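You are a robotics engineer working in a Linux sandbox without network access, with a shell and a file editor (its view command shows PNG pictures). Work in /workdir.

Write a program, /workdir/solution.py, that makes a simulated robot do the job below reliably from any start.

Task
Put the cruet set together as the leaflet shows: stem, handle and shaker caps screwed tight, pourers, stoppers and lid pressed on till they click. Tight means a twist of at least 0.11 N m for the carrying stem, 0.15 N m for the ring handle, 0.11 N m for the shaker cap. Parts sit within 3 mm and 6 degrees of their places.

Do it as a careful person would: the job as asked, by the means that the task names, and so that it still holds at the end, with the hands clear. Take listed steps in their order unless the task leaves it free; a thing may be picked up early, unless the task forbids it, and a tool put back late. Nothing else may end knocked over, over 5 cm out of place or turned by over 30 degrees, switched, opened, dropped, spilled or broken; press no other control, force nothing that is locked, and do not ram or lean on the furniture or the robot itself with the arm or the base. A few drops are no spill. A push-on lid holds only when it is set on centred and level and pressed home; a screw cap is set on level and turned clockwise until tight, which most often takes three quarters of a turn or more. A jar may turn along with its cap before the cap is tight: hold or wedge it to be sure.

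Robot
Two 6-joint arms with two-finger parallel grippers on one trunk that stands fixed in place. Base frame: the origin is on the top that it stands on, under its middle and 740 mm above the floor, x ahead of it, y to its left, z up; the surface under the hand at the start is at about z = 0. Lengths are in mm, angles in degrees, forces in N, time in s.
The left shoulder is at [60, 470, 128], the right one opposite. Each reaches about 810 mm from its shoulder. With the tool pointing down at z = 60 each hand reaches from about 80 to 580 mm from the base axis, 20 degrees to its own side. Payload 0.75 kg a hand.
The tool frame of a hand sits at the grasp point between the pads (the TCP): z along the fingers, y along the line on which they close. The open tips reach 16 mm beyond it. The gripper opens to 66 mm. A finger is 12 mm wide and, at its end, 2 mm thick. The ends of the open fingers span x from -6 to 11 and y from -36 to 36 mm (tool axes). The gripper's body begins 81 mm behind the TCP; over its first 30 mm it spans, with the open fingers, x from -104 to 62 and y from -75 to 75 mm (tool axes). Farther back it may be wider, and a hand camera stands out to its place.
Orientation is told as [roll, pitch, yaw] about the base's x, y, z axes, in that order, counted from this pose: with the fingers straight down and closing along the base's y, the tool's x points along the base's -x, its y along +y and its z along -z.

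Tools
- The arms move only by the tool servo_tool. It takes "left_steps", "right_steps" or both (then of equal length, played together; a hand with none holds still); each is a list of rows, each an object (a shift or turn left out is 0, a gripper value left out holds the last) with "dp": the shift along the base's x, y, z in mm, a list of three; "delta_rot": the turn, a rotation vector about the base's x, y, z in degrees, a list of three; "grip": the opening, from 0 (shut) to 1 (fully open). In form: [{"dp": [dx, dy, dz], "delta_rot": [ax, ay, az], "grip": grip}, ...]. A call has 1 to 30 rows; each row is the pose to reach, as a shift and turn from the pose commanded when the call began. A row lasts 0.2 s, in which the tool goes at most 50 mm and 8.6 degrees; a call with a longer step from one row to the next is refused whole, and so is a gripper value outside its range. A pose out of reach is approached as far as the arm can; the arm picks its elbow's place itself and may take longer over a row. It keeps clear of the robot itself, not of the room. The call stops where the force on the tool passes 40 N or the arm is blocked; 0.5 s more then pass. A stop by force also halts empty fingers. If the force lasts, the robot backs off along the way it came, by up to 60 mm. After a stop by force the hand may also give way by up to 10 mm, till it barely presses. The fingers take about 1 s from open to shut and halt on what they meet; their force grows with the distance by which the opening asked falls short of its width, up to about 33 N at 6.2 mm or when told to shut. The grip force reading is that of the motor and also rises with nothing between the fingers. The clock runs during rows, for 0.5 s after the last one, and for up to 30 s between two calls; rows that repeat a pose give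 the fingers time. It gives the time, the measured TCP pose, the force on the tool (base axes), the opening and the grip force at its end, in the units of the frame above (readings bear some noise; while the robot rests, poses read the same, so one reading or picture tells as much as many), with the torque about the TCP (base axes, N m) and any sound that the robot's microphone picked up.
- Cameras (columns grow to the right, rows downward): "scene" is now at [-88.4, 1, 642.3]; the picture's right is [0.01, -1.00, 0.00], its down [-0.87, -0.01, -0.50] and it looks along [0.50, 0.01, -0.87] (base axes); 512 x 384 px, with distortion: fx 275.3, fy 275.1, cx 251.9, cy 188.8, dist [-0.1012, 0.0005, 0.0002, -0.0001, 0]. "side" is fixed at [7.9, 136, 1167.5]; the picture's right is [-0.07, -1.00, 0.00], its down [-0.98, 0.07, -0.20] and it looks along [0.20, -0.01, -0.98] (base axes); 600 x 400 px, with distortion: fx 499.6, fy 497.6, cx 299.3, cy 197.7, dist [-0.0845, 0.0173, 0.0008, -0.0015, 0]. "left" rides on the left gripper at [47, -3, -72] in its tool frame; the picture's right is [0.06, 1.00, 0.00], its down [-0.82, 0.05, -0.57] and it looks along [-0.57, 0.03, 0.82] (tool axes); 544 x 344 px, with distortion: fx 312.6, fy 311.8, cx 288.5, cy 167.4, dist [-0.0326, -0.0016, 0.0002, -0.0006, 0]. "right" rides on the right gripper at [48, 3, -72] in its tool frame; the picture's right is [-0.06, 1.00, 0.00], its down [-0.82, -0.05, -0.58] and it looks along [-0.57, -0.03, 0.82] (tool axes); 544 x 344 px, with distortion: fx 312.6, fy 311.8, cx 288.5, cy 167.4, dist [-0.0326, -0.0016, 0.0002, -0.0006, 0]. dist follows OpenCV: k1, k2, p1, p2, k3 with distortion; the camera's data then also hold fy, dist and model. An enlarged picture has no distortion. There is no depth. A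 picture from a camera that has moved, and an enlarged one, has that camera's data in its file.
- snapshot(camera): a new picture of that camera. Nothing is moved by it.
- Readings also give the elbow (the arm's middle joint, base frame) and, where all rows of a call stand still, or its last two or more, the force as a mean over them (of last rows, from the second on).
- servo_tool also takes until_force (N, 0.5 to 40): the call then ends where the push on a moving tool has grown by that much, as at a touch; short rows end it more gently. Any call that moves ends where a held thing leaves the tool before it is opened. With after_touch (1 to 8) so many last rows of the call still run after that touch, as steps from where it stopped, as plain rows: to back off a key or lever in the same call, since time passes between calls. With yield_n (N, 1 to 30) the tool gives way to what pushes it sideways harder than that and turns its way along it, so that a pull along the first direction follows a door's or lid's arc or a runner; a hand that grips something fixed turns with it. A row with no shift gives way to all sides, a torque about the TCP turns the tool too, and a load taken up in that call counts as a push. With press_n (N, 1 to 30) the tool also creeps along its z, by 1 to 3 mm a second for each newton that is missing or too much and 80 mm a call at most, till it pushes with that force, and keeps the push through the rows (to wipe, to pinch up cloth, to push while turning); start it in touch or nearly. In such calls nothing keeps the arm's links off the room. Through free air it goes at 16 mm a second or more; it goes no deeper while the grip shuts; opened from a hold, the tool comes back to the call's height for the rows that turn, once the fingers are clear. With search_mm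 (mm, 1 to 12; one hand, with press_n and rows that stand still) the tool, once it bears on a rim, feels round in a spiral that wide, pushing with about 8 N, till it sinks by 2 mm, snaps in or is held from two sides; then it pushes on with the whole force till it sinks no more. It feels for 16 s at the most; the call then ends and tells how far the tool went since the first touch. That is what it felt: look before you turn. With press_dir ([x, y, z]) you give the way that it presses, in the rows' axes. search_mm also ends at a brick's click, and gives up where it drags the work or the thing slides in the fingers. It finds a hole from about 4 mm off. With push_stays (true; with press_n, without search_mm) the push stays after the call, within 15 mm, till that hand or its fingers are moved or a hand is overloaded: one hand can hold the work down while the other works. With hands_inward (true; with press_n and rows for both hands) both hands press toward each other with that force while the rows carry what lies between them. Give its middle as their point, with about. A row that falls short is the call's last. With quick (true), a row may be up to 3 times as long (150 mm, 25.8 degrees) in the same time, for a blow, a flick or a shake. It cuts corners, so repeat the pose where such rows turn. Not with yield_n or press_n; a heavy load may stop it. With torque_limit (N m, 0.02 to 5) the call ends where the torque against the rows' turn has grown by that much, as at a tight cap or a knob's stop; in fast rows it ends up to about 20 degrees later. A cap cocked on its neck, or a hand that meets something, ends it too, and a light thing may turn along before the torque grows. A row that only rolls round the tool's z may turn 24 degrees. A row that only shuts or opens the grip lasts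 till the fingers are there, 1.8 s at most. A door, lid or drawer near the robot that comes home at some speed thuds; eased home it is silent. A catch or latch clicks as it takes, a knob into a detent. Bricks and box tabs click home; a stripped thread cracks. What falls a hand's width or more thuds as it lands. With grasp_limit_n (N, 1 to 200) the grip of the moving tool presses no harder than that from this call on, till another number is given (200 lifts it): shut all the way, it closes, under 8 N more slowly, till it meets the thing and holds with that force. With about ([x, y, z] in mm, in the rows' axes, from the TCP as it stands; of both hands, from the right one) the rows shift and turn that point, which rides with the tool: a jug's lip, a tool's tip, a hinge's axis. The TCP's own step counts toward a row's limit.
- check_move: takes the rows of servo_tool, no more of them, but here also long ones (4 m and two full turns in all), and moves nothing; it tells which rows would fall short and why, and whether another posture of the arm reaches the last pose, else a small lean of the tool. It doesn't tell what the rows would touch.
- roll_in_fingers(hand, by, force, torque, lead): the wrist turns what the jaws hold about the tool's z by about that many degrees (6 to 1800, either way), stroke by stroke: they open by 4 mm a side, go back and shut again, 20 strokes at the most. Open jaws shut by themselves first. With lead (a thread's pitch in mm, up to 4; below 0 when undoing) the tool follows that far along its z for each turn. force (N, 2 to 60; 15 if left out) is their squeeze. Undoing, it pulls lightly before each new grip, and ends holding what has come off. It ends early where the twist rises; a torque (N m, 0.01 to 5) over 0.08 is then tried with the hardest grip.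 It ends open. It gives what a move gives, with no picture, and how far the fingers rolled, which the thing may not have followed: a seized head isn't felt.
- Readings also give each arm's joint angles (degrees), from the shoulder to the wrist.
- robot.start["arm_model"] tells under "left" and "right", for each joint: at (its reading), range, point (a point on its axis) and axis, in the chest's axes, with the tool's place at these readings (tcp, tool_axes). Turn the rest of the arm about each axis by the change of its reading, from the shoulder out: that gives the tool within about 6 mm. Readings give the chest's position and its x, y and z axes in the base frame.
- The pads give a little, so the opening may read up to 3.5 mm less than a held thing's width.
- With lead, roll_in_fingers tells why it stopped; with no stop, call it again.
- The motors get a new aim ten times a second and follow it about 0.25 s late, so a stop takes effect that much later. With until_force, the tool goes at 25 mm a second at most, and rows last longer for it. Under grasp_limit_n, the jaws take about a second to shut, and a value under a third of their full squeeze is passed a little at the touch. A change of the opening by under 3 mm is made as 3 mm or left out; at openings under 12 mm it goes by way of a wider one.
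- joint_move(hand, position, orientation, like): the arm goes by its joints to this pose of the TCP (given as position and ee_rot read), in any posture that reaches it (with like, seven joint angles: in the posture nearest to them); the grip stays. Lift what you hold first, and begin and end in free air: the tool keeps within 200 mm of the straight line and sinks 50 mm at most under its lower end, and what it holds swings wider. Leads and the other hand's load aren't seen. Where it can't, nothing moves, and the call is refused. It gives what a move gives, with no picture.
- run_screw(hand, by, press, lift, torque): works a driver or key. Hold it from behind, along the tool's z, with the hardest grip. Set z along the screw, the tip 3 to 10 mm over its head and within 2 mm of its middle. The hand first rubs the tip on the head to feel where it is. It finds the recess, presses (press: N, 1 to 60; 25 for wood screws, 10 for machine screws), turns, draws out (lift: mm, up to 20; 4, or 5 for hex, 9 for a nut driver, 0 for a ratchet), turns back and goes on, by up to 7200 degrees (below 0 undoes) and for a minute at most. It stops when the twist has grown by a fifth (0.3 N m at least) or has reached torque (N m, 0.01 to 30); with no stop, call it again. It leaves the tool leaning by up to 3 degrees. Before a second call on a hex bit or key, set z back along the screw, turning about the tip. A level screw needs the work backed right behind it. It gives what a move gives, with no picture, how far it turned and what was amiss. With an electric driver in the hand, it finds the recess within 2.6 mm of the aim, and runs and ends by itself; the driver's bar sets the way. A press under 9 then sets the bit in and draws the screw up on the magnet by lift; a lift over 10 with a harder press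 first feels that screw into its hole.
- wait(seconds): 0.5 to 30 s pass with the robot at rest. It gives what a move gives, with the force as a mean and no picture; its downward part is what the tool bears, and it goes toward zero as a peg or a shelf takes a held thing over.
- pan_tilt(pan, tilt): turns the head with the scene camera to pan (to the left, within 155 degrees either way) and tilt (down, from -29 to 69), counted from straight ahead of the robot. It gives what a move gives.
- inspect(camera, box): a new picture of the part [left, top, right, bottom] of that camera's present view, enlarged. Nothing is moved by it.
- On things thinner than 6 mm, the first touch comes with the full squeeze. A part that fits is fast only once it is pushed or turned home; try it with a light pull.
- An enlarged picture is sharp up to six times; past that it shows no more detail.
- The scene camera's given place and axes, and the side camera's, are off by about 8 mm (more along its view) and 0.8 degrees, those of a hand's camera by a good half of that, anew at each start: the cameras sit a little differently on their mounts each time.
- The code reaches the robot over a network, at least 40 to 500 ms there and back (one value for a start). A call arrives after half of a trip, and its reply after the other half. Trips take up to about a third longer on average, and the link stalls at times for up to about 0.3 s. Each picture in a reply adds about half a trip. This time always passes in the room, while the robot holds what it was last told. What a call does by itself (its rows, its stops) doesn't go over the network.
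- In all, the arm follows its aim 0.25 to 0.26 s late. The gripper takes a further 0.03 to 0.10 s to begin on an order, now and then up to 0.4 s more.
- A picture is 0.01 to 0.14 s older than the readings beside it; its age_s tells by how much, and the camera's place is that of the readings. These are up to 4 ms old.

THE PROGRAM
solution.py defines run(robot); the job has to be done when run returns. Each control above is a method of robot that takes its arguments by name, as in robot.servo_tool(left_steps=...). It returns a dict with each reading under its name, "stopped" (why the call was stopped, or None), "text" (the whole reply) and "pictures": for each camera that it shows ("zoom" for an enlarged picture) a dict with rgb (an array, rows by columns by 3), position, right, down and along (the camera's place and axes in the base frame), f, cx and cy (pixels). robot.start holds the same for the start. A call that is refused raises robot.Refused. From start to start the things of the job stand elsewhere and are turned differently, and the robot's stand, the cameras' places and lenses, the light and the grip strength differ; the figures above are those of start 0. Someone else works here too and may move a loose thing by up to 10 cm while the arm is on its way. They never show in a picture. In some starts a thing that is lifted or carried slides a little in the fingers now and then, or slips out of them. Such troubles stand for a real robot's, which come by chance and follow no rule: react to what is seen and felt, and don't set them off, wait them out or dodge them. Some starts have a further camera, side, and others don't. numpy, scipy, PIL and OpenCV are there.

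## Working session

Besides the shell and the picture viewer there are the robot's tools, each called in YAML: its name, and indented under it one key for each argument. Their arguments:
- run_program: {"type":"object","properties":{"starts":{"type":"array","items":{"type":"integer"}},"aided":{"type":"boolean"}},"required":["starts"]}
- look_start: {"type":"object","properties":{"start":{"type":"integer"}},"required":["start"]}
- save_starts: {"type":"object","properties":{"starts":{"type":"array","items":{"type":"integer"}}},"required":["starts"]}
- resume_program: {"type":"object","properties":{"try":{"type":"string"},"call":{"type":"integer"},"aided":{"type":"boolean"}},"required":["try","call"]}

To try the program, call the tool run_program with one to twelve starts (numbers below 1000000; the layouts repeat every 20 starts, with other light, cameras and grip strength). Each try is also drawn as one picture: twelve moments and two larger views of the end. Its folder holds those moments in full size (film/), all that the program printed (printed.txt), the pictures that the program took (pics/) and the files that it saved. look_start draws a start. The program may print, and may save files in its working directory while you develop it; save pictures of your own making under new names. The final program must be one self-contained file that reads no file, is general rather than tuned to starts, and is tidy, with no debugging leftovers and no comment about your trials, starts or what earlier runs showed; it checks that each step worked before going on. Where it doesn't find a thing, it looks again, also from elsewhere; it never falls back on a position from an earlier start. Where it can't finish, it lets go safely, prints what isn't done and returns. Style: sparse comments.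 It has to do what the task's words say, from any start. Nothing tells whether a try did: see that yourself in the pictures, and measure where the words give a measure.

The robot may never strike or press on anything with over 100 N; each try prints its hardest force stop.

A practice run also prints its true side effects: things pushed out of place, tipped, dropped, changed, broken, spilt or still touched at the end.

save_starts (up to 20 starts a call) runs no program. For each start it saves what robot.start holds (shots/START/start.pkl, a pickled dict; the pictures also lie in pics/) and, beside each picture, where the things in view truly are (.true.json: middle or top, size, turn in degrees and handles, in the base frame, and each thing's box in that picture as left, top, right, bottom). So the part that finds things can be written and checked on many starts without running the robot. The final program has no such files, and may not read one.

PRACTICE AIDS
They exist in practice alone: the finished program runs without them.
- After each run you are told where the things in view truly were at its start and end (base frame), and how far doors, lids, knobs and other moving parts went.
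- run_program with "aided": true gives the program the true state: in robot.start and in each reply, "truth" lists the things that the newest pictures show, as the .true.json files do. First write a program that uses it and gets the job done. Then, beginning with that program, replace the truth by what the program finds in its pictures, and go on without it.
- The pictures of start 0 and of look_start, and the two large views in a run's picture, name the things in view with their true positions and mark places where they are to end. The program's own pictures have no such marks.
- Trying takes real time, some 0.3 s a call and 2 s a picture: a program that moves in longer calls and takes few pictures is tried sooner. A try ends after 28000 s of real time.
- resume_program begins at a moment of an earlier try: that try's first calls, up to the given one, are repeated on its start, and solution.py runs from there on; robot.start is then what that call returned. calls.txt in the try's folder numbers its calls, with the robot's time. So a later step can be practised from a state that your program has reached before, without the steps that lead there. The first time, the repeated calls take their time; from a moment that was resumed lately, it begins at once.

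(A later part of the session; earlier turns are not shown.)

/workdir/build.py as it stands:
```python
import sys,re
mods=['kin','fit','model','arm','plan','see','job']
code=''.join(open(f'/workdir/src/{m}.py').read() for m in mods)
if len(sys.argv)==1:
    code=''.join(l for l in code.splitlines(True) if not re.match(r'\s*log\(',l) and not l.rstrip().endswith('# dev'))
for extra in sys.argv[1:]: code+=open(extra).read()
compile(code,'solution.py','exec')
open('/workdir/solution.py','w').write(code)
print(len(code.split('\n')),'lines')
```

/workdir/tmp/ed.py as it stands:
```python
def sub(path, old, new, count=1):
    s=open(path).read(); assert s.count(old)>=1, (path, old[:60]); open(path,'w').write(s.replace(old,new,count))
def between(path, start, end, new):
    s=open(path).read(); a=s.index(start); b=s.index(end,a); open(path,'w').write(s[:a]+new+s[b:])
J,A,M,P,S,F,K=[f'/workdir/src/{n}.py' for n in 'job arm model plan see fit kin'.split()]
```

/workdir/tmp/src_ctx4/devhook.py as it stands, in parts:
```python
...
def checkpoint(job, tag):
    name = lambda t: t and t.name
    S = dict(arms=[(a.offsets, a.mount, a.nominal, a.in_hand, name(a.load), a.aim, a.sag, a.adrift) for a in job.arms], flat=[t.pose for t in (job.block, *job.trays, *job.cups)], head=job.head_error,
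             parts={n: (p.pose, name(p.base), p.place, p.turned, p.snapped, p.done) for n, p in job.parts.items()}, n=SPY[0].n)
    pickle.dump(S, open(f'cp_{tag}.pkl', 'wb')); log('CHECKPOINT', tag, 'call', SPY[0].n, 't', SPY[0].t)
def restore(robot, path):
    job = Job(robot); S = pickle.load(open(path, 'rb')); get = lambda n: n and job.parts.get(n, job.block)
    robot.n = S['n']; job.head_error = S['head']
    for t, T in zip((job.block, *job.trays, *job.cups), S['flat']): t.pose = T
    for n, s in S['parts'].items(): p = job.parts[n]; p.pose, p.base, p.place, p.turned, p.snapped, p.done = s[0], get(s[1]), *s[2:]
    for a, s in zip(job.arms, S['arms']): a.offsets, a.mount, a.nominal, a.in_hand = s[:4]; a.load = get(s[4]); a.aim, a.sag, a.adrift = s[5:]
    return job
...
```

```bash
cd /workdir; cat src/model.py src/plan.py
```

```text
# ---------------------------------------------------------------- the things

BLOCK_TOP, POCKET_FLOOR, TRAY_FLOOR, TRAY_RIM = 35.0, 13.0, 4.0, 17.0
BLOCK_HALF, TRAY_HALF = np.array([105.0, 75.0]), np.array([135.0, 105.0])
SEATS = {'oil cruet': (-63.0, 36.0), 'vinegar cruet': (63.0, 36.0), 'stem': (0.0, 36.0),
         'salt shaker': (-66.0, -33.0), 'pepper shaker': (66.0, -33.0), 'pot': (0.0, -33.0)}
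POCKETS = [lambda step: circle(28.3, BLOCK_TOP, step, SEATS['oil cruet']),
           lambda step: circle(25.3, BLOCK_TOP, step, SEATS['vinegar cruet']),
           lambda step: circle(16.7, BLOCK_TOP, step, SEATS['pot']),
           lambda step: rectangle(17.8, 17.8, BLOCK_TOP, step, SEATS['salt shaker']),
           lambda step: rectangle(17.8, 17.8, BLOCK_TOP, step, SEATS['pepper shaker'])]


class Kind:
    """A kind of thing, standing on its own origin.

    bulk: sections as (radius, bottom, top); hold: height and width of the grip;
    period: after how many degrees it looks the same again, 0 if it is round;
    core: points inside the part that has its colour, by default inside the widest section.
    """

    def __init__(self, shapes, bulk, hold=(0, 0), period=0, core=None):
        self.shapes, self.bulk, self.period = shapes, bulk, period
        self.grip_height, self.width = hold
        self.height, self.radius = bulk[-1][2], max(b[0] for b in bulk)
        corner = 1.35 if period == 90 else 1.0
        self.points = np.concatenate([circle(r * corner, z, 8.0)[0] for r, low, high in bulk
                                      for z in np.linspace(low, high, 2 + int((high - low) / 20))])
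        self.core = filling(*max(bulk)) if core is None else core


def box_points(low, high, step):
    axes = [np.linspace(a, b, 2 + int((b - a) / step)) for a, b in zip(low, high)]
    pts = np.array(list(itertools.product(*axes)))
    return pts[np.any((pts == low) | (pts == high), axis=1)]


def filling(r, low, high):
    return np.concatenate([circle(0.8 * r, z, r)[0] for z in np.linspace(low + 2, high - 2, 4)])


def sheet(half_x, half_y, z):
    return np.array([(x * half_x, y * half_y, z) for x in np.linspace(-1, 1, 7) for y in np.linspace(-1, 1, 5)])


def bottle(r, shoulder_z, neck, neck_z, bore, height, label, grip):
    rise = neck_z - shoulder_z
    curve = [(r + (neck - r) * k, shoulder_z + rise * t, 0)
             for t, k in ((0, 0), (0.24, 0.05), (0.55, 0.55), (0.77, 0.88), (1, 1))]
    shape = Lathe([(r - 1.5, 0, 0), (r, 1.5, 0), *curve, (neck, height - 1, 0), (neck - 1, height, 1)],
                  rings=[(bore, height), *((r + 0.1, z) for z in label)])
    bulk = [(r + 0.3, 0, shoulder_z + 10), (0.72 * r, shoulder_z + 10, neck_z - 8), (neck + 0.3, neck_z - 8, height)]
    return Kind([shape], bulk, hold=(grip, 2 * r))


def pourer(cork, spout):
    shape = Lathe([(cork - 1.1, 0, 0), (cork, 1.1, 0), (cork, 12.1, 0), (13.45, 12.1, 1), (13.45, 22.9, 0),
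                   (13.2, 23.1, 1), (spout, 23.1, 0), (spout, 36.3, 1), (spout - 1, 37.3, 1)])
    return Kind([shape], [(cork, 0, 12.1), (13.4, 12.1, 23.1), (spout, 23.1, 37.3)], hold=(18, 26.8))


def stopper(bore):
    return Kind([Lathe([(8, 0, 1), (8, 18.3, 0), (6, 21.6, 1)], rings=[(bore, 0)])], [(8, 0, 21.6)], hold=(12, 16))


OIL = bottle(27.45, 59.3, 12.4, 92.4, 9.05, 105, (44, 59.3), 42)
VINEGAR = bottle(24.45, 49.2, 10.9, 79.5, 7.6, 92, (31, 47.1), 38)
POURERS = OIL_POURER, VINEGAR_POURER = pourer(8.1, 4.0), pourer(6.6, 3.25)
STOPPERS = OIL_STOPPER, VINEGAR_STOPPER = stopper(4.4), stopper(3.7)
SHAKER = Kind([Slab(16.9, 16.9, 2, 0, 50), Lathe([(12.1, 50, 1), (12.1, 60, 0), (11, 62, 1)], rings=[(8.85, 62)])],
              [(17, 0, 50), (12.2, 50, 62)], hold=(43, 33.8), period=90)
POT = Kind([Lathe([(16, 0, 0), (16, 70, 1)], rings=[(12.8, 70)])], [(16.2, 0, 70)], hold=(57, 32))
STEM = Kind([Lathe([(11, 0, 0), (11, 14, 0), (8, 18.5, 0), (8, 119.5, 0), (7.4, 120.1, 1), (2.9, 120.1, 0),
                    (2.9, 129.4, 0), (2.3, 130, 1)])], [(11, 0, 16), (8, 16, 130)], hold=(52, 16),
            core=filling(6, 0, 120))
CAP = Kind([Lathe([(15, 0, 0), (15, 12, 0), (13, 14.6, 1)])], [(15.1, 0, 14.6)], hold=(8.5, 30))
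LID = Kind([Lathe([(12.5, 0, 0), (12.5, 8, 0), (17, 8, 1), (17, 17.3, 0), (16.5, 18.5, 0), (15.3, 19, 0)])],
           [(12.5, 0, 8), (17, 8, 19)], hold=(14, 34))
RING = Kind([Lathe([(9, 0, 0), (9, 13, 0), (5, 15, 0), (5, 17, 0)]), Hoop(19, 3.5, 37)],
            [(9, 0, 14), (23, 14, 60)], hold=(8.5, 18), period=180,
            core=circle(19, 0, 8)[0][:, [0, 2, 1]] + 37 * Z)
HOOP = Kind(RING.shapes, RING.bulk, hold=(37, 45), period=180)
CUP = Kind([Lathe([(10.3, 0, 0), (10.3, 13, 1)], rings=[(6.8, 13)])], [(10.3, 0, 13)])
BLOCK = Kind([Slab(*BLOCK_HALF, 8, 0, BLOCK_TOP, POCKETS), Lathe([(2.9, BLOCK_TOP, 0), (2.9, 46, 1)], at=SEATS['stem'])],
             [(105, 0, BLOCK_TOP)], period=360, core=sheet(97, 67, BLOCK_TOP))
TRAY = Kind([Slab(*TRAY_HALF, 12, TRAY_RIM - 1, TRAY_RIM)], [(135, 0, TRAY_RIM)], period=180, core=sheet(122, 92, 10))
PEGS = [(0, 0, 0), *itertools.product((-90, 90), (-61, 61), (0,))]
VESSELS = (OIL, VINEGAR, SHAKER, POT)
BLOCK.points = box_points([*-BLOCK_HALF, 0], [*BLOCK_HALF, BLOCK_TOP], 40)
FIXTURES = [(0, 0, 0, 0, 0, 58, 30), (-20, 0, 0, 20, 0, 32, 700),
            *((*shoulder(hand)[:2], 0, 0, 0, r, top) for hand in SIDE for r, top in ((115, 25), (75, 180)))]


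class Thing:
    """A thing on the table. Once it sits on a base, place is its pose in the base's frame."""

    def __init__(self, name, kind, tint):
        self.name, self.kind, self.tint = name, kind, tint
        self.pose = self.base = self.place = self.seat = None
        self.turned, self.snapped, self.done = 0.0, False, False
        self.not_at = []

    @property
    def upright(self):
        return self.pose[2, 2] > 0.9

    @property
    def middle(self):
        return apply(self.pose, self.kind.height / 2 * Z)

    def prisms(self):
        """Its bulk as upright prisms: middle x, y, heading, half length, half width, rounding, top."""
        T = self.pose
        if self.kind is BLOCK:
            stud = apply(T, [*SEATS['stem'], 46])
            return [(*T[:2, 3], bearing(T[:, 0]), 97, 67, 8, T[2, 3] + BLOCK_TOP), (*stud[:2], 0, 0, 0, 3, stud[2])]
        if self.kind is TRAY:
            out = [(*T[:2, 3], bearing(T[:, 0]), *TRAY_HALF, 0, TRAY_FLOOR - 3)]
            for s, across in itertools.product((-1, 1), np.eye(2)):
                edge = apply(T, np.r_[s * (TRAY_HALF - 2) * across, 0])
                out.append((*edge[:2], bearing(T[:, 0]), *TRAY_HALF * (1 - across), 2, TRAY_RIM))
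            return out
        out = []
        for i, (r, low, high) in enumerate(self.kind.bulk):
            c = apply(T, (low + high) / 2 * Z)
            if abs(T[2, 2]) < 0.9:
                out.append((*c[:2], bearing(T[:, 2]), (high - low) / 2, r, 0, c[2] + r))
            else:
                half = r - 2 if self.kind.period == 90 and i == 0 else 0
                out.append((*c[:2], bearing(T[:, 0]), half, half, r - half, c[2] + (high - low) / 2))
        return out


# ---------------------------------------------------------------- the hand

TIP = 16.4
FINGER = np.array([(TIP, -1.5, 8.5, 1.7), (-10, -11, 13.5, 14), (-50, -26, 24, 30), (-81, -30, 30, 30)])
HOUSINGS = [((-32, -75, -115), (32, 75, -80)), ((35, -14, -95), (62, 14, -58)),
            ((-104, -45, -150), (-30, 45, -81)), ((-35, -35, -235), (35, 35, -115))]


def finger_points(width, levels=(TIP, 13, 9, 4, -2, -9, -17, -26, -36, -47, -58, -70)):
    out = []
    for z in levels:
        back, front, thick = (np.interp(-z, -FINGER[:, 0], FINGER[:, k]) for k in (1, 2, 3))
        out += [(x, s * (width / 2 + y), z) for s in (-1, 1) for y in (0, thick)
                for x in np.linspace(back, front, 3 if z > -20 else 5)]
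    return np.array(out)


HOUSING = np.concatenate([box_points(low, high, step) for (low, high), step in zip(HOUSINGS, (13, 11, 15, 24))])


class Fingers:
    """The edges of the fingertips that a hand's camera sees, in the tool's frame."""

    def __init__(self, width):
        self.half = width / 2 - 0.12

    def inside(self, p, margin):
        return np.zeros(p.shape[:-1], bool)

    def contour(self, eye, step):
        path = np.array([(-14.4, 3.6, -19.6), (-1.5, 0, TIP), (8.5, 0, TIP), (8.5, 1.7, TIP), (13.4, 13.8, -9.6)])
        path = path + self.half * Y
        return join([line(a * (1, s, 1), b * (1, s, 1), step) for s in (-1, 1) for a, b in zip(path, path[1:])])


# ---------------------------------------------------------------- planning

class Room:
    """What stands in the way, as upright prisms."""

    def __init__(self, prisms):
        self.prisms = np.array(prisms, float).reshape(-1, 7)

    def gaps(self, points):
        """How far each point is from the nearest prism, up to 30."""
        p = self.prisms
        if len(points):
            low, high = points.min(0), points.max(0)
            reach = np.hypot(p[:, 3], p[:, 4]) + p[:, 5] + 30
            aside = np.abs(p[:, :2] - np.clip(p[:, :2], low[:2], high[:2])).max(1)
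            p = p[(p[:, 6] > low[2] - 30) & (aside < reach)]
        c, s = np.cos(np.radians(p[:, 2])), np.sin(np.radians(p[:, 2]))
        dx, dy = points[:, :1] - p[:, 0], points[:, 1:2] - p[:, 1]
        u, v = np.abs(dx * c + dy * s) - p[:, 3], np.abs(dy * c - dx * s) - p[:, 4]
        flat = np.sqrt(np.maximum(u, 0) ** 2 + np.maximum(v, 0) ** 2) + np.minimum(np.maximum(u, v), 0) - p[:, 5]
        up = points[:, 2:] - p[:, 6]
        apart = np.sqrt(np.maximum(flat, 0) ** 2 + np.maximum(up, 0) ** 2) + np.minimum(np.maximum(flat, up), 0)
        return apart.min(1, initial=30.0)

    def clearance(self, points):
        return float(self.gaps(points).min())


def body_clearance(room, hand, T):
    """Clearance of the gripper's body, the wrist and the forearm."""
    elbow, wrist, _ = links(hand, ik(hand, T))
    forearm = wrist + np.outer(np.linspace(0, 0.7, 6), elbow - wrist)
    return min(room.clearance(apply(T, HOUSING)), room.clearance(padded(forearm - 25 * Z, 30)))


def route(room, arm, goal):
    """A free path of joint angles from where the arm stands to a tool frame; open vessels are kept upright."""
    hand, start, parts = arm.hand, arm.pose, finger_points(arm.width)
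    if arm.load:
        parts = np.r_[parts, apply(arm.in_hand, arm.load.kind.points)]

    def clearance(T):
        return min(room.clearance(apply(T, parts)), body_clearance(room, hand, T))

    def tilt(T):
        return angle((T @ arm.in_hand)[:3, 2], Z) if arm.load and arm.load.kind in VESSELS else 0

    ends, most_tilt = [(T[:3, 3], clearance(T) - 2) for T in (start, goal)], max(45, tilt(start) + 5, tilt(goal) + 5)

    def free(a, b, margin):
        steps = between(hand, a, b, 15.0, 7.0)
        for T in steps[::-1]:
            need = min(margin, *(c + 0.2 * np.linalg.norm(T[:3, 3] - p) for p, c in ends))
            if tilt(T) > most_tilt or clearance(T) < need:
                return False
        return True

    first, last = ik(hand, start), ik(hand, goal)
    for rise in (None, 0, 35, 70, 110):
        vias = [] if rise is None else [shifted(T, (max(start[2, 3], goal[2, 3]) + rise - T[2, 3]) * Z) for T in (start, goal)]
        path = [first, *(np.clip(ik(hand, T), *JOINT_RANGE) for T in vias), last]
        if all(free(a, b, 22.0) for a, b in zip(path, path[1:])):
            return path
    path = explore(first, last, lambda a, b: free(a, b, 20.0)) or explore(first, last, lambda a, b: free(a, b, 12.0))
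    if not path:
        raise Setback(f'the {hand} arm finds no free way')
    return path


def explore(first, last, free, tries=700):
    """Grows random trees of postures from both ends till they meet; returns the shortened path, if any."""
    chance, weight = np.random.default_rng(), np.array([3, 3, 2, 1, 1, 0.7])
    low = np.maximum(np.minimum(first, last) - [25, 40, 10, 35, 25, 35], JOINT_RANGE[0])
    high = np.minimum(np.maximum(first, last) + [25, 10, 50, 35, 25, 35], JOINT_RANGE[1])
    trees = [[[first]], [[last]]]

    def grow(tree, q):
        branch = min(tree, key=lambda b: np.linalg.norm((b[-1] - q) * weight))
        for step in np.linspace(branch[-1], q, 2 + int(np.linalg.norm((branch[-1] - q) * weight) / 25))[1:]:
            if not free(branch[-1], step):
                return branch, False
            branch = branch + [step]
            tree.append(branch)
        return branch, True

    for k in range(tries):
        one, _ = grow(trees[k % 2], chance.uniform(low, high))
        other, met = grow(trees[1 - k % 2], one[-1])
        if met:
            rest, path = (other + one[::-1]) if k % 2 else (one + other[::-1]), [first]
            while len(rest) > 1:
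                rest = rest[next((i for i in range(len(rest) - 1, 1, -1) if free(rest[0], rest[i])), 1):]
                path.append(rest[0])
            return path
    return None


PAD, NAIL = np.array([1.5, 0.0, TIP - 4]), np.array([3.5, 0.0, TIP])
PLAY = 4.5


def grasp(kind, spin, lean):
    """The tool in a thing's own frame, with the pads at its grip."""
    R = turn(spin * Z) @ turn(lean * Y) @ DOWN
    return frame(kind.grip_height * Z - R @ PAD, R)


def grip_spins(kind, pose):
    """The ways round its own axis that a thing can be gripped, each with its cost.

    On a round thing that lies, the jaws may bank to keep clear of a neighbour.
    """
    if abs(pose[2, 2]) > 0.7:
        return [(spin, 0.0) for spin in range(0, 360, kind.period or 15)]
    level = bearing(pose[:3, :3].T @ np.cross(Z, pose[:3, 2]))
    return [(level + side + bank, (bank / 12) ** 2) for side in (-90, 90)
            for bank in ((0,) if kind.period else (0, -9, 9, -17, 17, -25, 25))]


def way_out(kind, pose, T):
    """The shift that takes open fingers clear of a thing: upward, or backward if the tool lies low."""
    way = unit(Z - T[:3, 1] * T[2, 1]) if T[2, 2] < -0.7 else -T[:3, 2]
    return way * (((apply(pose, kind.points) - apply(T, PAD)) @ way).max() + 20)


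def awkwardness(room, hand, T, opening, *shifts):
    """The cost of working at a tool frame and of reaching it by the given shifts."""
    cost = 0.7 * strain(hand, T) + 0.5 * max(strain(hand, shifted(T, d)) for d in shifts)
    body = body_clearance(room, hand, T) if cost < 60 else 0
    if body < 5:
        return np.inf
    fingers = room.clearance(apply(T, finger_points(opening)))
    return cost + (max(0, 7 - fingers) / 2) ** 2 + 3 * max(0, 2 - fingers) ** 2 + (max(0, 22 - body) / 5) ** 2


def lookout(room, arm, target, roll, lean, distance):
    """A tool frame, near the one asked for, from which the hand's camera sees a target; else None."""
    ahead, options = bearing(target - shoulder(arm.hand)), []
    for other, extra in itertools.product(range(-40, 50, 5), (0, 40, 80)):
        T = frame_of([0, 0, 0, ahead + roll, 0, other])
        T = shifted(T, target - apply(T, arm.mount[:3, 3] + (distance + extra) * unit([-0.36, 0, 0.93])))
        cost = strain(arm.hand, T) + ((other - lean) / 12) ** 2 + extra / 30
        if (cost < 40 and T[2, 3] > 130 and body_clearance(room, arm.hand, T) > 29
                and room.clearance(apply(T, finger_points(66)) - 25 * Z) > 29):
            options.append((cost, T))
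    return cheapest(options)[1] if options else None


def cheapest(options):
    return min(options, key=lambda option: option[0])


def fits_in_hand(kind, lean):
    """Whether a thing gripped at this lean stays clear of the gripper's body."""
    points = apply(inv(grasp(kind, 0, lean)), kind.points)
    return not any(np.all((points > np.array(low) - 6) & (points < np.array(high) + 6), axis=1).any()
                   for low, high in HOUSINGS)
```

```bash
cd /workdir; cat src/see.py; cat src/kin.py
```

```text
# ---------------------------------------------------------------- finding things

SEEN, SURE = 0.4, 0.62  # shares of a thing's outline that are found
TINTS = {  # hue and its tolerance, range of saturation, range of brightness; the most telling first
    'green': (102, 32, (0.42, 2), (0.1, 2)), 'red': (0, 17, (0.42, 2), (0.12, 2)),
    'blue': (222, 35, (0.3, 2), (0.1, 2)), 'black': (0, 360, (-1, 2), (-1, 0.4)),
    'wood': (33, 13, (0.33, 2), (0.15, 2)), 'steel': (0, 360, (-1, 0.3), (0.2, 0.88)),
    'grey': (0, 360, (-1, 0.2), (0.25, 0.8)), 'white': (0, 360, (-1, 0.17), (0.62, 9)),
    'pale': (0, 360, (-1, 0.3), (0.2, 9))}


def panorama(robot):
    """The work space as one picture, pieced together from enlargements of the head camera's view."""
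    lens = robot.start['pictures']['scene']
    size = np.array(lens['rgb'].shape[1::-1])
    tiles = []
    for left, top in itertools.product((0.07, 0.333, 0.596), (0.17, 0.45)):
        box = np.r_[left, top, left + 1 / 3, top + 1 / 3] * np.r_[size, size]
        tiles.append(robot.inspect(camera='scene', box=[int(b) for b in box])['pictures']['zoom'])
    return stitch(tiles)


def stitch(tiles, f=800.0):
    size = np.array(tiles[0]['rgb'].shape[1::-1])
    corners = np.array([(c - [t['cx'], t['cy']]) * f / t['f'] for t in tiles for c in (0 * size, size)])
    centre, whole = -corners.min(0), tuple(np.ptp(corners, axis=0).astype(int))
    ramps = [np.minimum(np.arange(n), np.arange(n)[::-1]).astype(np.float32) for n in size[::-1]]
    weight = np.minimum.outer(*ramps)[..., None] ** 2
    total = 0
    for t in tiles:
        k = f / t['f']
        M = np.column_stack([k * np.eye(2), centre - 0.5 - k * (np.array([t['cx'], t['cy']]) - 0.5)])
        total = total + cv2.warpAffine(np.dstack([t['rgb'] * weight, weight]), M, whole)
    rgb = (total[..., :3] / np.maximum(total[..., 3:], 1e-3)).astype(np.uint8)
    view = View({'rgb': rgb, 'f': f, 'cx': centre[0], 'cy': centre[1]}, camera_frame(tiles[0]))
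    view.covered = cv2.dilate((total[..., 3] < 1).astype(np.uint8), np.ones((5, 5), np.uint8))
    return view


def stances(kind, toppled):
    """The ways a thing may rest on a level, as frames whose middle is over the origin."""
    out = [standing([0, 0, 0], yaw) for yaw in np.arange(0, kind.period or 1, np.clip(500 / kind.radius, 8, 20))]
    if toppled:
        rest = 9 if kind is RING else kind.radius
        for yaw in np.arange(0, 360, np.clip(1000 / kind.height, 8, 20)):
            R = turn(yaw * Z) @ turn(90 * Y) @ turn(90 * Z)
            out.append(frame(rest * Z - R[:, 2] * kind.height / 2, R))
    return out


def rested(kind, T):
    """A fitted pose without the tilt and roll that only stand for its errors."""
    if T[2, 2] > 0.9:
        return standing(apply(T, kind.grip_height * Z) - kind.grip_height * Z, bearing(T[:, 0]))
    level = unit(np.cross(Z, T[:3, 2]))
    return frame(T[:3, 3], np.column_stack([level, np.cross(T[:3, 2], level), T[:3, 2]]))


def screens(thing, T, things):
    """The shapes that may hide parts of a thing at a pose."""
    near = [t for t in things if t is not thing and t.kind not in (BLOCK, TRAY)
            and np.linalg.norm(t.middle[:2] - T[:2, 3]) < 110 + thing.kind.radius]
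    return [(t.kind.shapes, t.pose) for t in near + [t for t in things if t is thing.base and t.kind is BLOCK]]


def best_fit(view, kind, guesses, screen, search, axes=(X, Y)):
    """The best fit from several guesses, each a pose with its prior; a poor one is tried again from all around."""
    tries = [(refine([view], kind.shapes, T, prior, screen, search), T, prior) for T, prior in guesses]
    if len(tries) > 1: log('   options', [(round(o[0].share, 2), round(bearing(o[1][:, 2])) if o[1][2, 2] < .9 else 'up') for o in sorted(tries, key=lambda o: -o[0].share)[:6]])  # dev
    fit, T, prior = max(tries, key=lambda t: t[0].share)
    if fit.share < SURE:
        starts = [shifted(T, 2.5 * (a * axes[0] + b * axes[1])) for a, b in itertools.product((-1, 0, 1), repeat=2)]
        fit = max(fit, *(refine([view], kind.shapes, T, prior, screen, 1.0, U) for U in starts), key=lambda f: f.share)
    return refine([view], kind.shapes, T, prior, screen, start=fit.pose)


def ground(spots, things):
    """The height of the level under each spot."""
    z = np.zeros(len(spots))
    for t in things:
        if t.kind in (TRAY, BLOCK):
            half, level = (TRAY_HALF, TRAY_FLOOR) if t.kind is TRAY else (BLOCK_HALF, BLOCK_TOP)
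            z[np.all(np.abs((spots[:, :2] - t.pose[:2, 3]) @ t.pose[:2, :2]) < half, axis=1)] = level
    return z


class Finder:
    """Searches a view for things by their colours and outlines, among the things known so far."""

    def __init__(self, view):
        self.view, self.known = view, []
        self.tensors, self.masks = {}, {}
        self.open = 1 - view.covered.astype(np.float32)
        pixels = view.smooth[::4, ::4][view.covered[::4, ::4] == 0]
        order = np.argsort(pixels.sum(1))
        white = pixels[order[int(0.9 * len(order)):int(0.97 * len(order))]].mean(0)
        self.hsv = cv2.cvtColor(view.smooth / np.maximum(white, 0.8 * white.max()), cv2.COLOR_RGB2HSV)

    def accept(self, thing):
        """Takes a thing as known, so that its colour and its edges are not claimed again."""
        self.known.append(thing)
        view, kind = self.view, thing.kind
        width = view.f / np.linalg.norm(thing.middle - view.camera[:3, 3])
        for uv in view.edges(kind.shapes, thing.pose, spacing=2)[1]:
            cv2.circle(self.open, uv.astype(int).tolist(), int(3 * width + 0.5), 0, -1)
        for r, low, high in kind.bulk if kind not in (BLOCK, TRAY, RING) else ():
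            uv = view.project(apply(thing.pose, np.r_[circle(r, low, 3)[0], circle(r, high, 3)[0]]))
            cv2.fillConvexPoly(self.open, cv2.convexHull(np.clip(uv, -9000, 9000).astype(np.int32)), 0)

    def mask(self, tint):
        if tint not in self.masks:
            hue, tolerance, *ranges = TINTS[tint]
            inside = [(tolerance - np.abs(wrap(self.hsv[..., 0] - hue))) / 10]
            for k, (low, high) in enumerate(ranges, 1):
                inside += [(self.hsv[..., k] - low) / 0.1, (high - self.hsv[..., k]) / 0.1]
            self.masks[tint] = np.clip(np.min(inside, axis=0) + 0.5, 0, 1).astype(np.float32)
        return self.masks[tint]

    def tensor(self, blur):
        """How strongly each pixel lies on an edge, by direction."""
        blur = 1.5 ** round(np.log(max(blur, 1.0)) / np.log(1.5))
        if blur not in self.tensors:
            smooth = cv2.GaussianBlur(self.view.smooth, (0, 0), 0.5 * blur)
            gx, gy = (cv2.Sobel(smooth, cv2.CV_32F, *d) / 8 * blur ** 0.5 for d in ((1, 0), (0, 1)))
            tensor = np.dstack([(gx * gx).sum(2), 2 * (gx * gy).sum(2), (gy * gy).sum(2)])
            tensor = cv2.GaussianBlur(tensor * (self.view.covered == 0)[..., None], (0, 0), 0.7 * blur)
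            self.tensors[blur] = tensor / (tensor[..., :1] + tensor[..., 2:] + 14)
        return self.tensors[blur] * self.open[..., None]

    def spots(self, thing, low, high, step):
        """The places between two corners where a thing could rest."""
        spots = np.stack(np.meshgrid(*(np.arange(a, b, step) for a, b in zip(low, high))), -1).reshape(-1, 2)
        spots = np.column_stack([spots, ground(spots, self.known)])
        room = Room(FIXTURES + [p for t in self.known if t.kind is not CUP for p in t.prisms()[t.kind is TRAY:]
                                if t.kind is not BLOCK])
        gaps = np.concatenate([room.gaps(part) for part in np.array_split(spots, 1 + len(spots) // 2000)])
        keep = gaps > min(0.6 * thing.kind.radius, 9)
        for spot in thing.not_at:
            keep &= np.linalg.norm(spots[:, :2] - spot[:2], axis=1) > 15
        if thing.kind in (BLOCK, TRAY) or thing.tint == 'wood':
            keep &= spots[:, 2] < (1 if thing.kind in (BLOCK, TRAY) else BLOCK_TOP)
        return spots[keep]

    def candidates(self, thing, poses, low, high):
        """The poses, best first, at which a thing's outline and colour roughly suit the picture."""
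        view, kind = self.view, thing.kind
        step = float(np.clip(kind.radius / 12, 2.5, 9))
        distance = np.linalg.norm(np.r_[(low + high) / 2, 0] - view.camera[:3, 3])
        size = step * view.f / distance
        tensor, mask = self.tensor(0.5 * size), self.mask(thing.tint) * self.open
        spots = self.spots(thing, low, high, step)
        uv = view.project(spots + apply(poses[0], kind.core)[:, 2].mean() * Z).astype(int)
        spots, uv = spots[view.clear(uv)], uv[view.clear(uv)]
        spots = spots[cv2.blur(mask, (int(20 * size),) * 2)[uv[:, 1], uv[:, 0]] > 0.04]
        cells = np.floor((spots[:, :2] - low) / (0.2 * distance + 6 * step)) @ [1, 1000]
        found = []
        for cell, T in itertools.product(np.unique(cells), poses):
            places = spots[cells == cell]
            colour = view.sample(view.project(places[:, None] + apply(T, kind.core)), mask).mean(1)
            places, colour = places[colour > 0.3], colour[colour > 0.3]
            P = []
            if len(places):
                P, _, normal = view.edges(kind.shapes, shifted(T, places[np.argmax(colour)]), spacing=1.5 * size)
            if len(P) < 8:
                continue
            every = len(P) // 60 + 1
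            P, (nx, ny) = P[::every], normal[::every].T
            t = view.sample(view.project(places[:, None] + apply(T, P)), tensor)
            across = np.maximum((t * np.column_stack([nx * nx, nx * ny, ny * ny])).sum(2), 0)
            score = (across ** 2 / (t[..., 0] + t[..., 2] + 1e-3)).mean(1) + 0.3 * colour
            for _ in range(2):
                k = np.argmax(score)
                found.append((score[k], shifted(T, places[k])))
                score = np.where(np.linalg.norm(places - places[k], axis=1) < 3 * step, -1, score)
        return [T for score, T in sorted(found, key=lambda f: -f[0]) if score > 0]

    def judge(self, thing, T, search=0.0, among=None):
        """Fits a thing from a rough pose; the fit's share then counts the colour too."""
        view, kind, others = self.view, thing.kind, screens(thing, T, among or self.known)
        if kind in (BLOCK, TRAY):
            prior = belief(12, [1, 1, 8])
        else:
            prior = belief([4, 4, 1], [0.4, 0.4, 8], pivot=T[:3, 2] * kind.height / 2)
        fit = refine([view], kind.shapes, T, prior, others, search)
        core = apply(fit.pose, kind.core)
        uv = view.project(core)
        seen = view.clear(uv)
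        for shapes, U in others:
            seen &= ~hidden(shapes, apply(inv(U), core), apply(inv(U), view.camera[:3, 3]), 0)
        colour = (view.sample(uv, self.mask(thing.tint)) * seen).sum() / max(seen.sum(), 0.5 * len(seen))
        uv = view.edges(kind.shapes, fit.pose, others)[1]
        unclaimed = view.sample(uv, self.open).mean() if len(uv) else 0.0
        fit.share *= min(1.0, colour + 0.35) * min(1.0, unclaimed + 0.35)
        return fit

    def locate(self, thing, poses, low, high, tries=8):
        """The best fit of a thing between two corners."""
        best, tried = Fit(None, 0.0, 0), []
        for T in self.candidates(thing, poses, np.array(low), np.array(high)):
            if len(tried) < tries and not any(np.abs(pose_gap(T, U) / [8, 8, 8, 25, 25, 25]).max() < 1 for U in tried):
                tried.append(T)
                best = max(best, self.judge(thing, T), key=lambda f: f.share)
        return best
"""Puts the cruet set together with two arms, a head camera and the two hand cameras.

Lengths are in mm and angles in degrees. Poses are 4 x 4 frames in the base frame.
"""
import itertools

import cv2
import numpy as np
from scipy import ndimage, optimize
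from scipy.spatial.transform import Rotation

# ---------------------------------------------------------------- frames and kinematics

X, Y, Z = np.eye(3)
DOWN = np.diag([-1.0, 1.0, -1.0])
SIDE = {'left': 1.0, 'right': -1.0}
UPPER, FORE, WRIST, ELBOW_SET = 305.94, 300.0, 199.7, 11.31
JOINT_RANGE = np.array([[-166, -95, 28.5, -166, 18, -166], [166, 66, 160, 166, 119, 166]])


def unit(v):
    return np.asarray(v, float) / max(np.linalg.norm(v), 1e-9)


def turn(vec):
    """Rotation matrix of a rotation vector in degrees."""
    return cv2.Rodrigues(np.radians(np.asarray(vec, float)))[0]


def turn_of(R):
    return Rotation.from_matrix(R[:3, :3]).as_rotvec(degrees=True)


def frame(p=(0, 0, 0), R=np.eye(3)):
    T = np.eye(4)
    T[:3, :3], T[:3, 3] = R, p
    return T


def inv(T):
    return frame(-T[:3, :3].T @ T[:3, 3], T[:3, :3].T)


def apply(T, pts):
    return np.asarray(pts, float) @ T[:3, :3].T + T[:3, 3]


def wrap(a, period=360.0):
    return (a + period / 2) % period - period / 2


def angle(a, b):
    return float(np.degrees(np.arctan2(np.linalg.norm(np.cross(a, b)), np.dot(a, b))))


def bearing(v):
    return float(np.degrees(np.arctan2(v[1], v[0])))


def shifted(T, d):
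    return frame(T[:3, 3] + d, T[:3, :3])


def spun(T, degrees, centre):
    """The frame turned about the vertical through a point."""
    R = turn(degrees * Z)
    return frame(centre + R @ (T[:3, 3] - centre), R @ T[:3, :3])


def standing(p, yaw=0.0):
    return frame(p, turn(yaw * Z))


def step_pose(T, x):
    return frame(T[:3, 3] + x[:3], turn(x[3:]) @ T[:3, :3])


def pose_gap(T, U):
    return np.r_[T[:3, 3] - U[:3, 3], turn_of(T[:3, :3] @ U[:3, :3].T)]


def state_of(T):
    """A tool frame as position, yaw, bank of the closing axis and lean about that axis."""
    return np.r_[T[:3, 3], Rotation.from_matrix(T[:3, :3] @ DOWN).as_euler('ZXY', degrees=True)]


def frame_of(state):
    return frame(state[:3], turn(state[3] * Z) @ turn(state[4] * X) @ turn(state[5] * Y) @ DOWN)


def shoulder(hand):
    return np.array([60.0, 470.0 * SIDE[hand], 128.0])


def links(hand, q):
    """Elbow, wrist and tool frame for the six joint angles."""
    s = SIDE[hand]
    R = turn(-s * q[0] * Z)
    elbow = shoulder(hand) + R @ turn((q[1] + ELBOW_SET) * Y) @ (UPPER * Z)
    R = R @ turn((q[1] + q[2] - 90) * Y)
    wrist = elbow + FORE * R[:, 0]
    R = R @ turn(-s * q[3] * X) @ turn(q[4] * Y) @ turn(-s * q[5] * X)
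    return elbow, wrist, frame(wrist + WRIST * R[:, 0], np.column_stack([-R[:, 2], R[:, 1], R[:, 0]]))


def fk(hand, q):
    return links(hand, q)[2]


def span(hand, T):
    """From the shoulder to the wrist."""
    return T[:3, 3] - WRIST * T[:3, 2] - shoulder(hand)


def ik(hand, T):
    """Joint angles for a tool frame, with the elbow up and the wrist bent forward."""
    s, w = SIDE[hand], span(hand, T)
    r, d = np.hypot(w[0], w[1]), min(max(np.linalg.norm(w), 20), UPPER + FORE - 0.01)
    q0 = -s * bearing(w)
    lean = np.degrees(np.arctan2(r, w[2]) - np.arccos((UPPER ** 2 + d * d - FORE ** 2) / (2 * UPPER * d)))
    bend = 180 - np.degrees(np.arccos((UPPER ** 2 + FORE ** 2 - d * d) / (2 * UPPER * FORE)))
    M = (turn(-s * q0 * Z) @ turn((lean + bend - 90) * Y)).T @ np.column_stack([T[:3, 2], T[:3, 1], -T[:3, 0]])
    q3, q5 = -s * bearing([-M[2, 0], M[1, 0]]), -s * bearing([M[0, 2], M[0, 1]])
    q4 = bearing([M[0, 0], np.hypot(M[1, 0], M[2, 0])])
    return np.array([q0, lean - ELBOW_SET, bend + ELBOW_SET, q3, q4, q5])


def strain(hand, T):
    """How awkward a tool frame is for the arm; infinite where it is out of reach."""
    q, d = ik(hand, T), np.linalg.norm(span(hand, T))
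    if np.any(q != np.clip(q, *JOINT_RANGE)):
        return np.inf
    over = np.array([(d - 550) / 30, (40 - q[4]) / 15, (q[4] - 105) / 12, (abs(q[3]) - 90) / 50,
                     (abs(q[5]) - 110) / 50, (q[2] - 140) / 15])
    return float(np.sum(np.maximum(over, 0) ** 2))


def read_pose(reply, hand):
    R = Rotation.from_euler('xyz', reply[hand + '_ee_rot'], degrees=True).as_matrix()
    return frame(reply[hand + '_position'], R @ DOWN)


def camera_frame(picture):
    u, _, vt = np.linalg.svd(np.column_stack([picture['right'], picture['down'], picture['along']]))
    return frame(picture['position'], u @ vt)
```

```bash
cd /workdir; python3 - <<'E'
exec(open('/workdir/tmp/ed.py').read())
D='/workdir/src/devhook.py'
sub(D,"a.aim, a.sag, a.adrift) for a in job.arms]","a.aim, a.trim, a.drive, a.adrift) for a in job.arms]")
sub(D,"a.aim, a.sag, a.adrift = s[5:]","a.aim, a.trim, a.drive, a.adrift = s[5:]")
E
python3 build.py src/devhook.py; grep -n "sag" solution.py; python3 -c "import ast;ast.parse(open('solution.py').read())"
```

```text
1905 lines
629:    The joints sag under the arm's weight and lag in friction, and the commanded pose, aim, allows for both:
630:    drive tells from -1 to 1 which way each joint is being moved, and trim is the sag learnt on the spot.
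662:        sag, lag = [0, 0.0023 * reach, 0.57, 0, 0, 0], [0.23, 0.0012 * reach, 0.35, 0.11, 0.06, 0.25]
663:        return fk(self.hand, q - self.trim - sag + self.drive * lag)
```

run_program:
  starts: [160,162,173,175]
  aided: true

```text
start 160: the program ran to its end; ended at 1846 s after 1120 calls; force stops 0; side effects: none; picture: runs/023_start160/film.png
truly, at the start (base frame, mm): cruet block middle [259.0, -60.0, 23.0], turned 4.0 degrees; oil cruet middle [357.0, 249.0, 57.0], turned -87.0 degrees; vinegar cruet middle [376.0, -329.0, 50.0], turned -82.0 degrees; salt shaker middle [197.0, 257.0, 35.0], turned -87.0 degrees; pepper shaker middle [220.0, -367.0, 35.0], turned -82.0 degrees; toothpick pot middle [203.0, 135.0, 39.0], turned -87.0 degrees; carrying stem middle [377.0, 145.0, 69.0], turned -87.0 degrees; ring handle middle [377.0, -228.0, 34.0], turned -82.0 degrees; oil pourer middle [277.0, 260.0, 24.0], turned -87.0 degrees; oil stopper middle [280.0, 200.0, 15.0], turned -87.0 degrees; vinegar pourer middle [277.0, -315.0, 17.0], turned -122.0 degrees; vinegar stopper middle [320.0, -310.0, 12.0], turned 105.0 degrees; shaker cap middle [200.0, 197.0, 11.0], turned -87.0 degrees; shaker cap middle [212.0, -308.0, 11.0], turned -82.0 degrees; toothpick lid middle [203.0, -247.0, 14.0], turned -82.0 degrees; parts tray middle [285.0, 201.0, 9.0], turned -87.0 degrees
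truly, at the end (base frame, mm): cruet block middle [258.0, -59.0, 23.0], turned 4.0 degrees; oil cruet middle [193.0, -28.0, 66.0], turned -15.0 degrees; vinegar cruet middle [318.0, -18.0, 59.0], turned 147.0 degrees; salt shaker middle [195.0, -97.0, 44.0], turned 92.0 degrees; pepper shaker middle [327.0, -87.0, 44.0], turned -178.0 degrees; toothpick pot middle [261.0, -92.0, 48.0], turned -69.0 degrees; carrying stem middle [255.0, -23.0, 100.0], turned -158.0 degrees; ring handle middle [255.0, -23.0, 185.0], turned -79.0 degrees; oil pourer middle [193.0, -28.0, 125.0], turned 81.0 degrees; oil stopper middle [193.0, -28.0, 140.0], turned -157.0 degrees; vinegar pourer middle [318.0, -18.0, 112.0], turned -53.0 degrees; vinegar stopper middle [318.0, -18.0, 127.0], turned -56.0 degrees; shaker cap middle [195.0, -97.0, 72.0], turned -130.0 degrees; shaker cap middle [327.0, -87.0, 72.0], turned 55.0 degrees; toothpick lid middle [261.0, -92.0, 85.0], turned -123.0 degrees; parts tray middle [295.0, -296.0, 9.0], turned -82.0 degrees
Setback: the vinegar stopper does not go into its place
Setback: the salt shaker cannot be brought to its place as it is held
The cruet set is put together.

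start 162: the program ran to its end; ended at 1885 s after 1128 calls; force stops 0; side effects: none; picture: runs/023_start162/film.png
truly, at the start (base frame, mm): cruet block middle [350.0, -39.0, 23.0], turned -152.0 degrees; oil cruet middle [466.0, 252.0, 57.0], turned -91.0 degrees; vinegar cruet middle [455.0, -345.0, 50.0], turned -90.0 degrees; salt shaker middle [306.0, 269.0, 35.0], turned -91.0 degrees; pepper shaker middle [295.0, -360.0, 35.0], turned -90.0 degrees; toothpick pot middle [305.0, 147.0, 39.0], turned -91.0 degrees; carrying stem middle [480.0, 147.0, 69.0], turned -91.0 degrees; ring handle middle [470.0, -245.0, 34.0], turned -90.0 degrees; oil pourer middle [361.0, 276.0, 17.0], turned -141.0 degrees; oil stopper middle [420.0, 181.0, 12.0], turned 107.0 degrees; vinegar pourer middle [375.0, -360.0, 24.0], turned -90.0 degrees; vinegar stopper middle [427.0, -278.0, 12.0], turned 34.0 degrees; shaker cap middle [306.0, 209.0, 11.0], turned -91.0 degrees; shaker cap middle [295.0, -300.0, 11.0], turned -90.0 degrees; toothpick lid middle [295.0, -238.0, 14.0], turned -90.0 degrees; parts tray middle [391.0, 208.0, 9.0], turned -91.0 degrees
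truly, at the end (base frame, mm): cruet block middle [353.0, -35.0, 23.0], turned -158.0 degrees; oil cruet middle [425.0, -44.0, 66.0], turned -112.0 degrees; vinegar cruet middle [309.0, -92.0, 59.0], turned -6.0 degrees; salt shaker middle [401.0, 21.0, 44.0], turned -68.0 degrees; pepper shaker middle [279.0, -30.0, 44.0], turned -69.0 degrees; toothpick pot middle [340.0, -5.0, 48.0], turned 76.0 degrees; carrying stem middle [366.0, -68.0, 100.0], turned -176.0 degrees; ring handle middle [366.0, -68.0, 185.0], turned -120.0 degrees; oil pourer middle [425.0, -44.0, 125.0], turned 108.0 degrees; oil stopper middle [425.0, -44.0, 140.0], turned 53.0 degrees; vinegar pourer middle [309.0, -92.0, 112.0], turned -22.0 degrees; vinegar stopper middle [309.0, -92.0, 127.0], turned 159.0 degrees; shaker cap middle [401.0, 21.0, 72.0], turned 112.0 degrees; shaker cap middle [279.0, -30.0, 72.0], turned -105.0 degrees; toothpick lid middle [340.0, -5.0, 85.0], turned 67.0 degrees; parts tray middle [379.0, -300.0, 9.0], turned -90.0 degrees
Setback: the pot does not go into its place
Setback: the ring is not where it was seen
The cruet set is put together.

start 173: the program ran to its end; ended at 1207 s after 821 calls; force stops 0; side effects: none; picture: runs/023_start173/film.png
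truly, at the start (base frame, mm): cruet block middle [325.0, 0.0, 23.0], turned -29.0 degrees; oil cruet middle [405.0, 295.0, 57.0], turned -90.0 degrees; vinegar cruet middle [405.0, -295.0, 50.0], turned -90.0 degrees; salt shaker middle [245.0, 310.0, 35.0], turned -90.0 degrees; pepper shaker middle [245.0, -310.0, 35.0], turned -90.0 degrees; toothpick pot middle [245.0, 188.0, 39.0], turned -90.0 degrees; carrying stem middle [420.0, 190.0, 69.0], turned -90.0 degrees; ring handle middle [420.0, -195.0, 34.0], turned -90.0 degrees; oil pourer middle [298.0, 314.0, 17.0], turned -122.0 degrees; oil stopper middle [385.0, 239.0, 12.0], turned -94.0 degrees; vinegar pourer middle [325.0, -310.0, 24.0], turned -90.0 degrees; vinegar stopper middle [364.0, -219.0, 12.0], turned 3.0 degrees; shaker cap middle [245.0, 250.0, 11.0], turned -90.0 degrees; shaker cap middle [245.0, -250.0, 11.0], turned -90.0 degrees; toothpick lid middle [245.0, -188.0, 14.0], turned -90.0 degrees; parts tray middle [330.0, -250.0, 9.0], turned -90.0 degrees
truly, at the end (base frame, mm): cruet block middle [324.0, 3.0, 23.0], turned -28.0 degrees; oil cruet middle [404.0, 295.0, 57.0], turned -90.0 degrees; vinegar cruet middle [405.0, -295.0, 50.0], turned -90.0 degrees; salt shaker middle [244.0, 311.0, 35.0], turned -90.0 degrees; pepper shaker middle [245.0, -310.0, 35.0], turned -90.0 degrees; toothpick pot middle [244.0, 189.0, 39.0], turned -90.0 degrees; carrying stem middle [341.0, 35.0, 100.0], turned 138.0 degrees; ring handle middle [420.0, -195.0, 34.0], turned -90.0 degrees; oil pourer middle [298.0, 314.0, 17.0], turned -66.0 degrees; oil stopper middle [386.0, 238.0, 12.0], turned -33.0 degrees; vinegar pourer middle [325.0, -310.0, 24.0], turned -90.0 degrees; vinegar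 stopper middle [364.0, -219.0, 12.0], turned 3.0 degrees; shaker cap middle [244.0, 251.0, 11.0], turned -90.0 degrees; shaker cap middle [245.0, -250.0, 11.0], turned -90.0 degrees; toothpick lid middle [245.0, -188.0, 14.0], turned -90.0 degrees; parts tray middle [329.0, 251.0, 9.0], turned -90.0 degrees
Setback: the stem does not get tight
Setback: the stem does not get tight
Setback: the stem does not get tight
Setback: the stem does not get tight
Setback: the stem does not get tight
Setback: the stem does not get tight
Setback: the stem does not get tight
Not done: stem, oil cruet, vinegar cruet, oil pourer, vinegar pourer, oil stopper, vinegar stopper, salt shaker, pepper shaker, salt cap, pepper cap, pot, lid, ring

start 175: the program ran to its end; ended at 1726 s after 1110 calls; force stops 0; side effects: none; picture: runs/023_start175/film.png
truly, at the start (base frame, mm): cruet block middle [325.0, 56.0, 23.0], turned 161.0 degrees; oil cruet middle [403.0, 305.0, 57.0], turned 42.0 degrees; vinegar cruet middle [397.0, -249.0, 50.0], turned -96.0 degrees; salt shaker middle [245.0, 360.0, 35.0], turned -90.0 degrees; pepper shaker middle [236.0, -246.0, 35.0], turned -96.0 degrees; toothpick pot middle [245.0, 238.0, 39.0], turned -90.0 degrees; carrying stem middle [420.0, 240.0, 69.0], turned -90.0 degrees; ring handle middle [423.0, -151.0, 34.0], turned -96.0 degrees; oil pourer middle [298.0, 379.0, 17.0], turned 116.0 degrees; oil stopper middle [326.0, 271.0, 12.0], turned -21.0 degrees; vinegar pourer middle [315.0, -255.0, 24.0], turned -96.0 degrees; vinegar stopper middle [320.0, -215.0, 12.0], turned 18.0 degrees; shaker cap middle [245.0, 300.0, 11.0], turned -90.0 degrees; shaker cap middle [243.0, -186.0, 11.0], turned -96.0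 degrees; toothpick lid middle [249.0, -125.0, 14.0], turned -96.0 degrees; leaflet middle [613.0, 355.0, 133.0], turned -94.0 degrees
truly, at the end (base frame, mm): cruet block middle [323.0, 56.0, 23.0], turned 161.0 degrees; oil cruet middle [371.0, 2.0, 66.0], turned 4.0 degrees; vinegar cruet middle [252.0, 44.0, 59.0], turned 34.0 degrees; salt shaker middle [396.0, 66.0, 44.0], turned -22.0 degrees; pepper shaker middle [272.0, 110.0, 44.0], turned 68.0 degrees; toothpick pot middle [334.0, 88.0, 48.0], turned 6.0 degrees; carrying stem middle [311.0, 22.0, 100.0], turned -155.0 degrees; ring handle middle [452.0, -126.0, 16.0], turned 142.0 degrees; oil pourer middle [371.0, 2.0, 125.0], turned 7.0 degrees; oil stopper middle [371.0, 2.0, 140.0], turned 82.0 degrees; vinegar pourer middle [252.0, 44.0, 112.0], turned -55.0 degrees; vinegar stopper middle [252.0, 44.0, 127.0], turned -127.0 degrees; shaker cap middle [396.0, 66.0, 72.0], turned -127.0 degrees; shaker cap middle [272.0, 110.0, 72.0], turned 83.0 degrees; toothpick lid middle [334.0, 88.0, 85.0], turned -174.0 degrees; parts tray middle [329.0, 301.0, 9.0], turned -90.0 degrees
Setback: the pepper shaker is not where it was seen
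Setback: the pepper shaker is not where it was seen
Setback: the pepper cap does not go into its place
Setback: the pepper shaker is not where it was seen
Setback: the pepper shaker is not where it was seen
Setback: the pepper shaker is not where it was seen
Setback: the pot is not where it was seen
Setback: the stem is not where it was seen
Setback: the stem is not where it was seen
Setback: the stem is not where it was seen
Setback: the fingers do not get down to the ring
Setback: the fingers do not get down to the ring
Setback: the fingers do not get down to the ring
Setback: the fingers do not get down to the ring
Not done: ring
```

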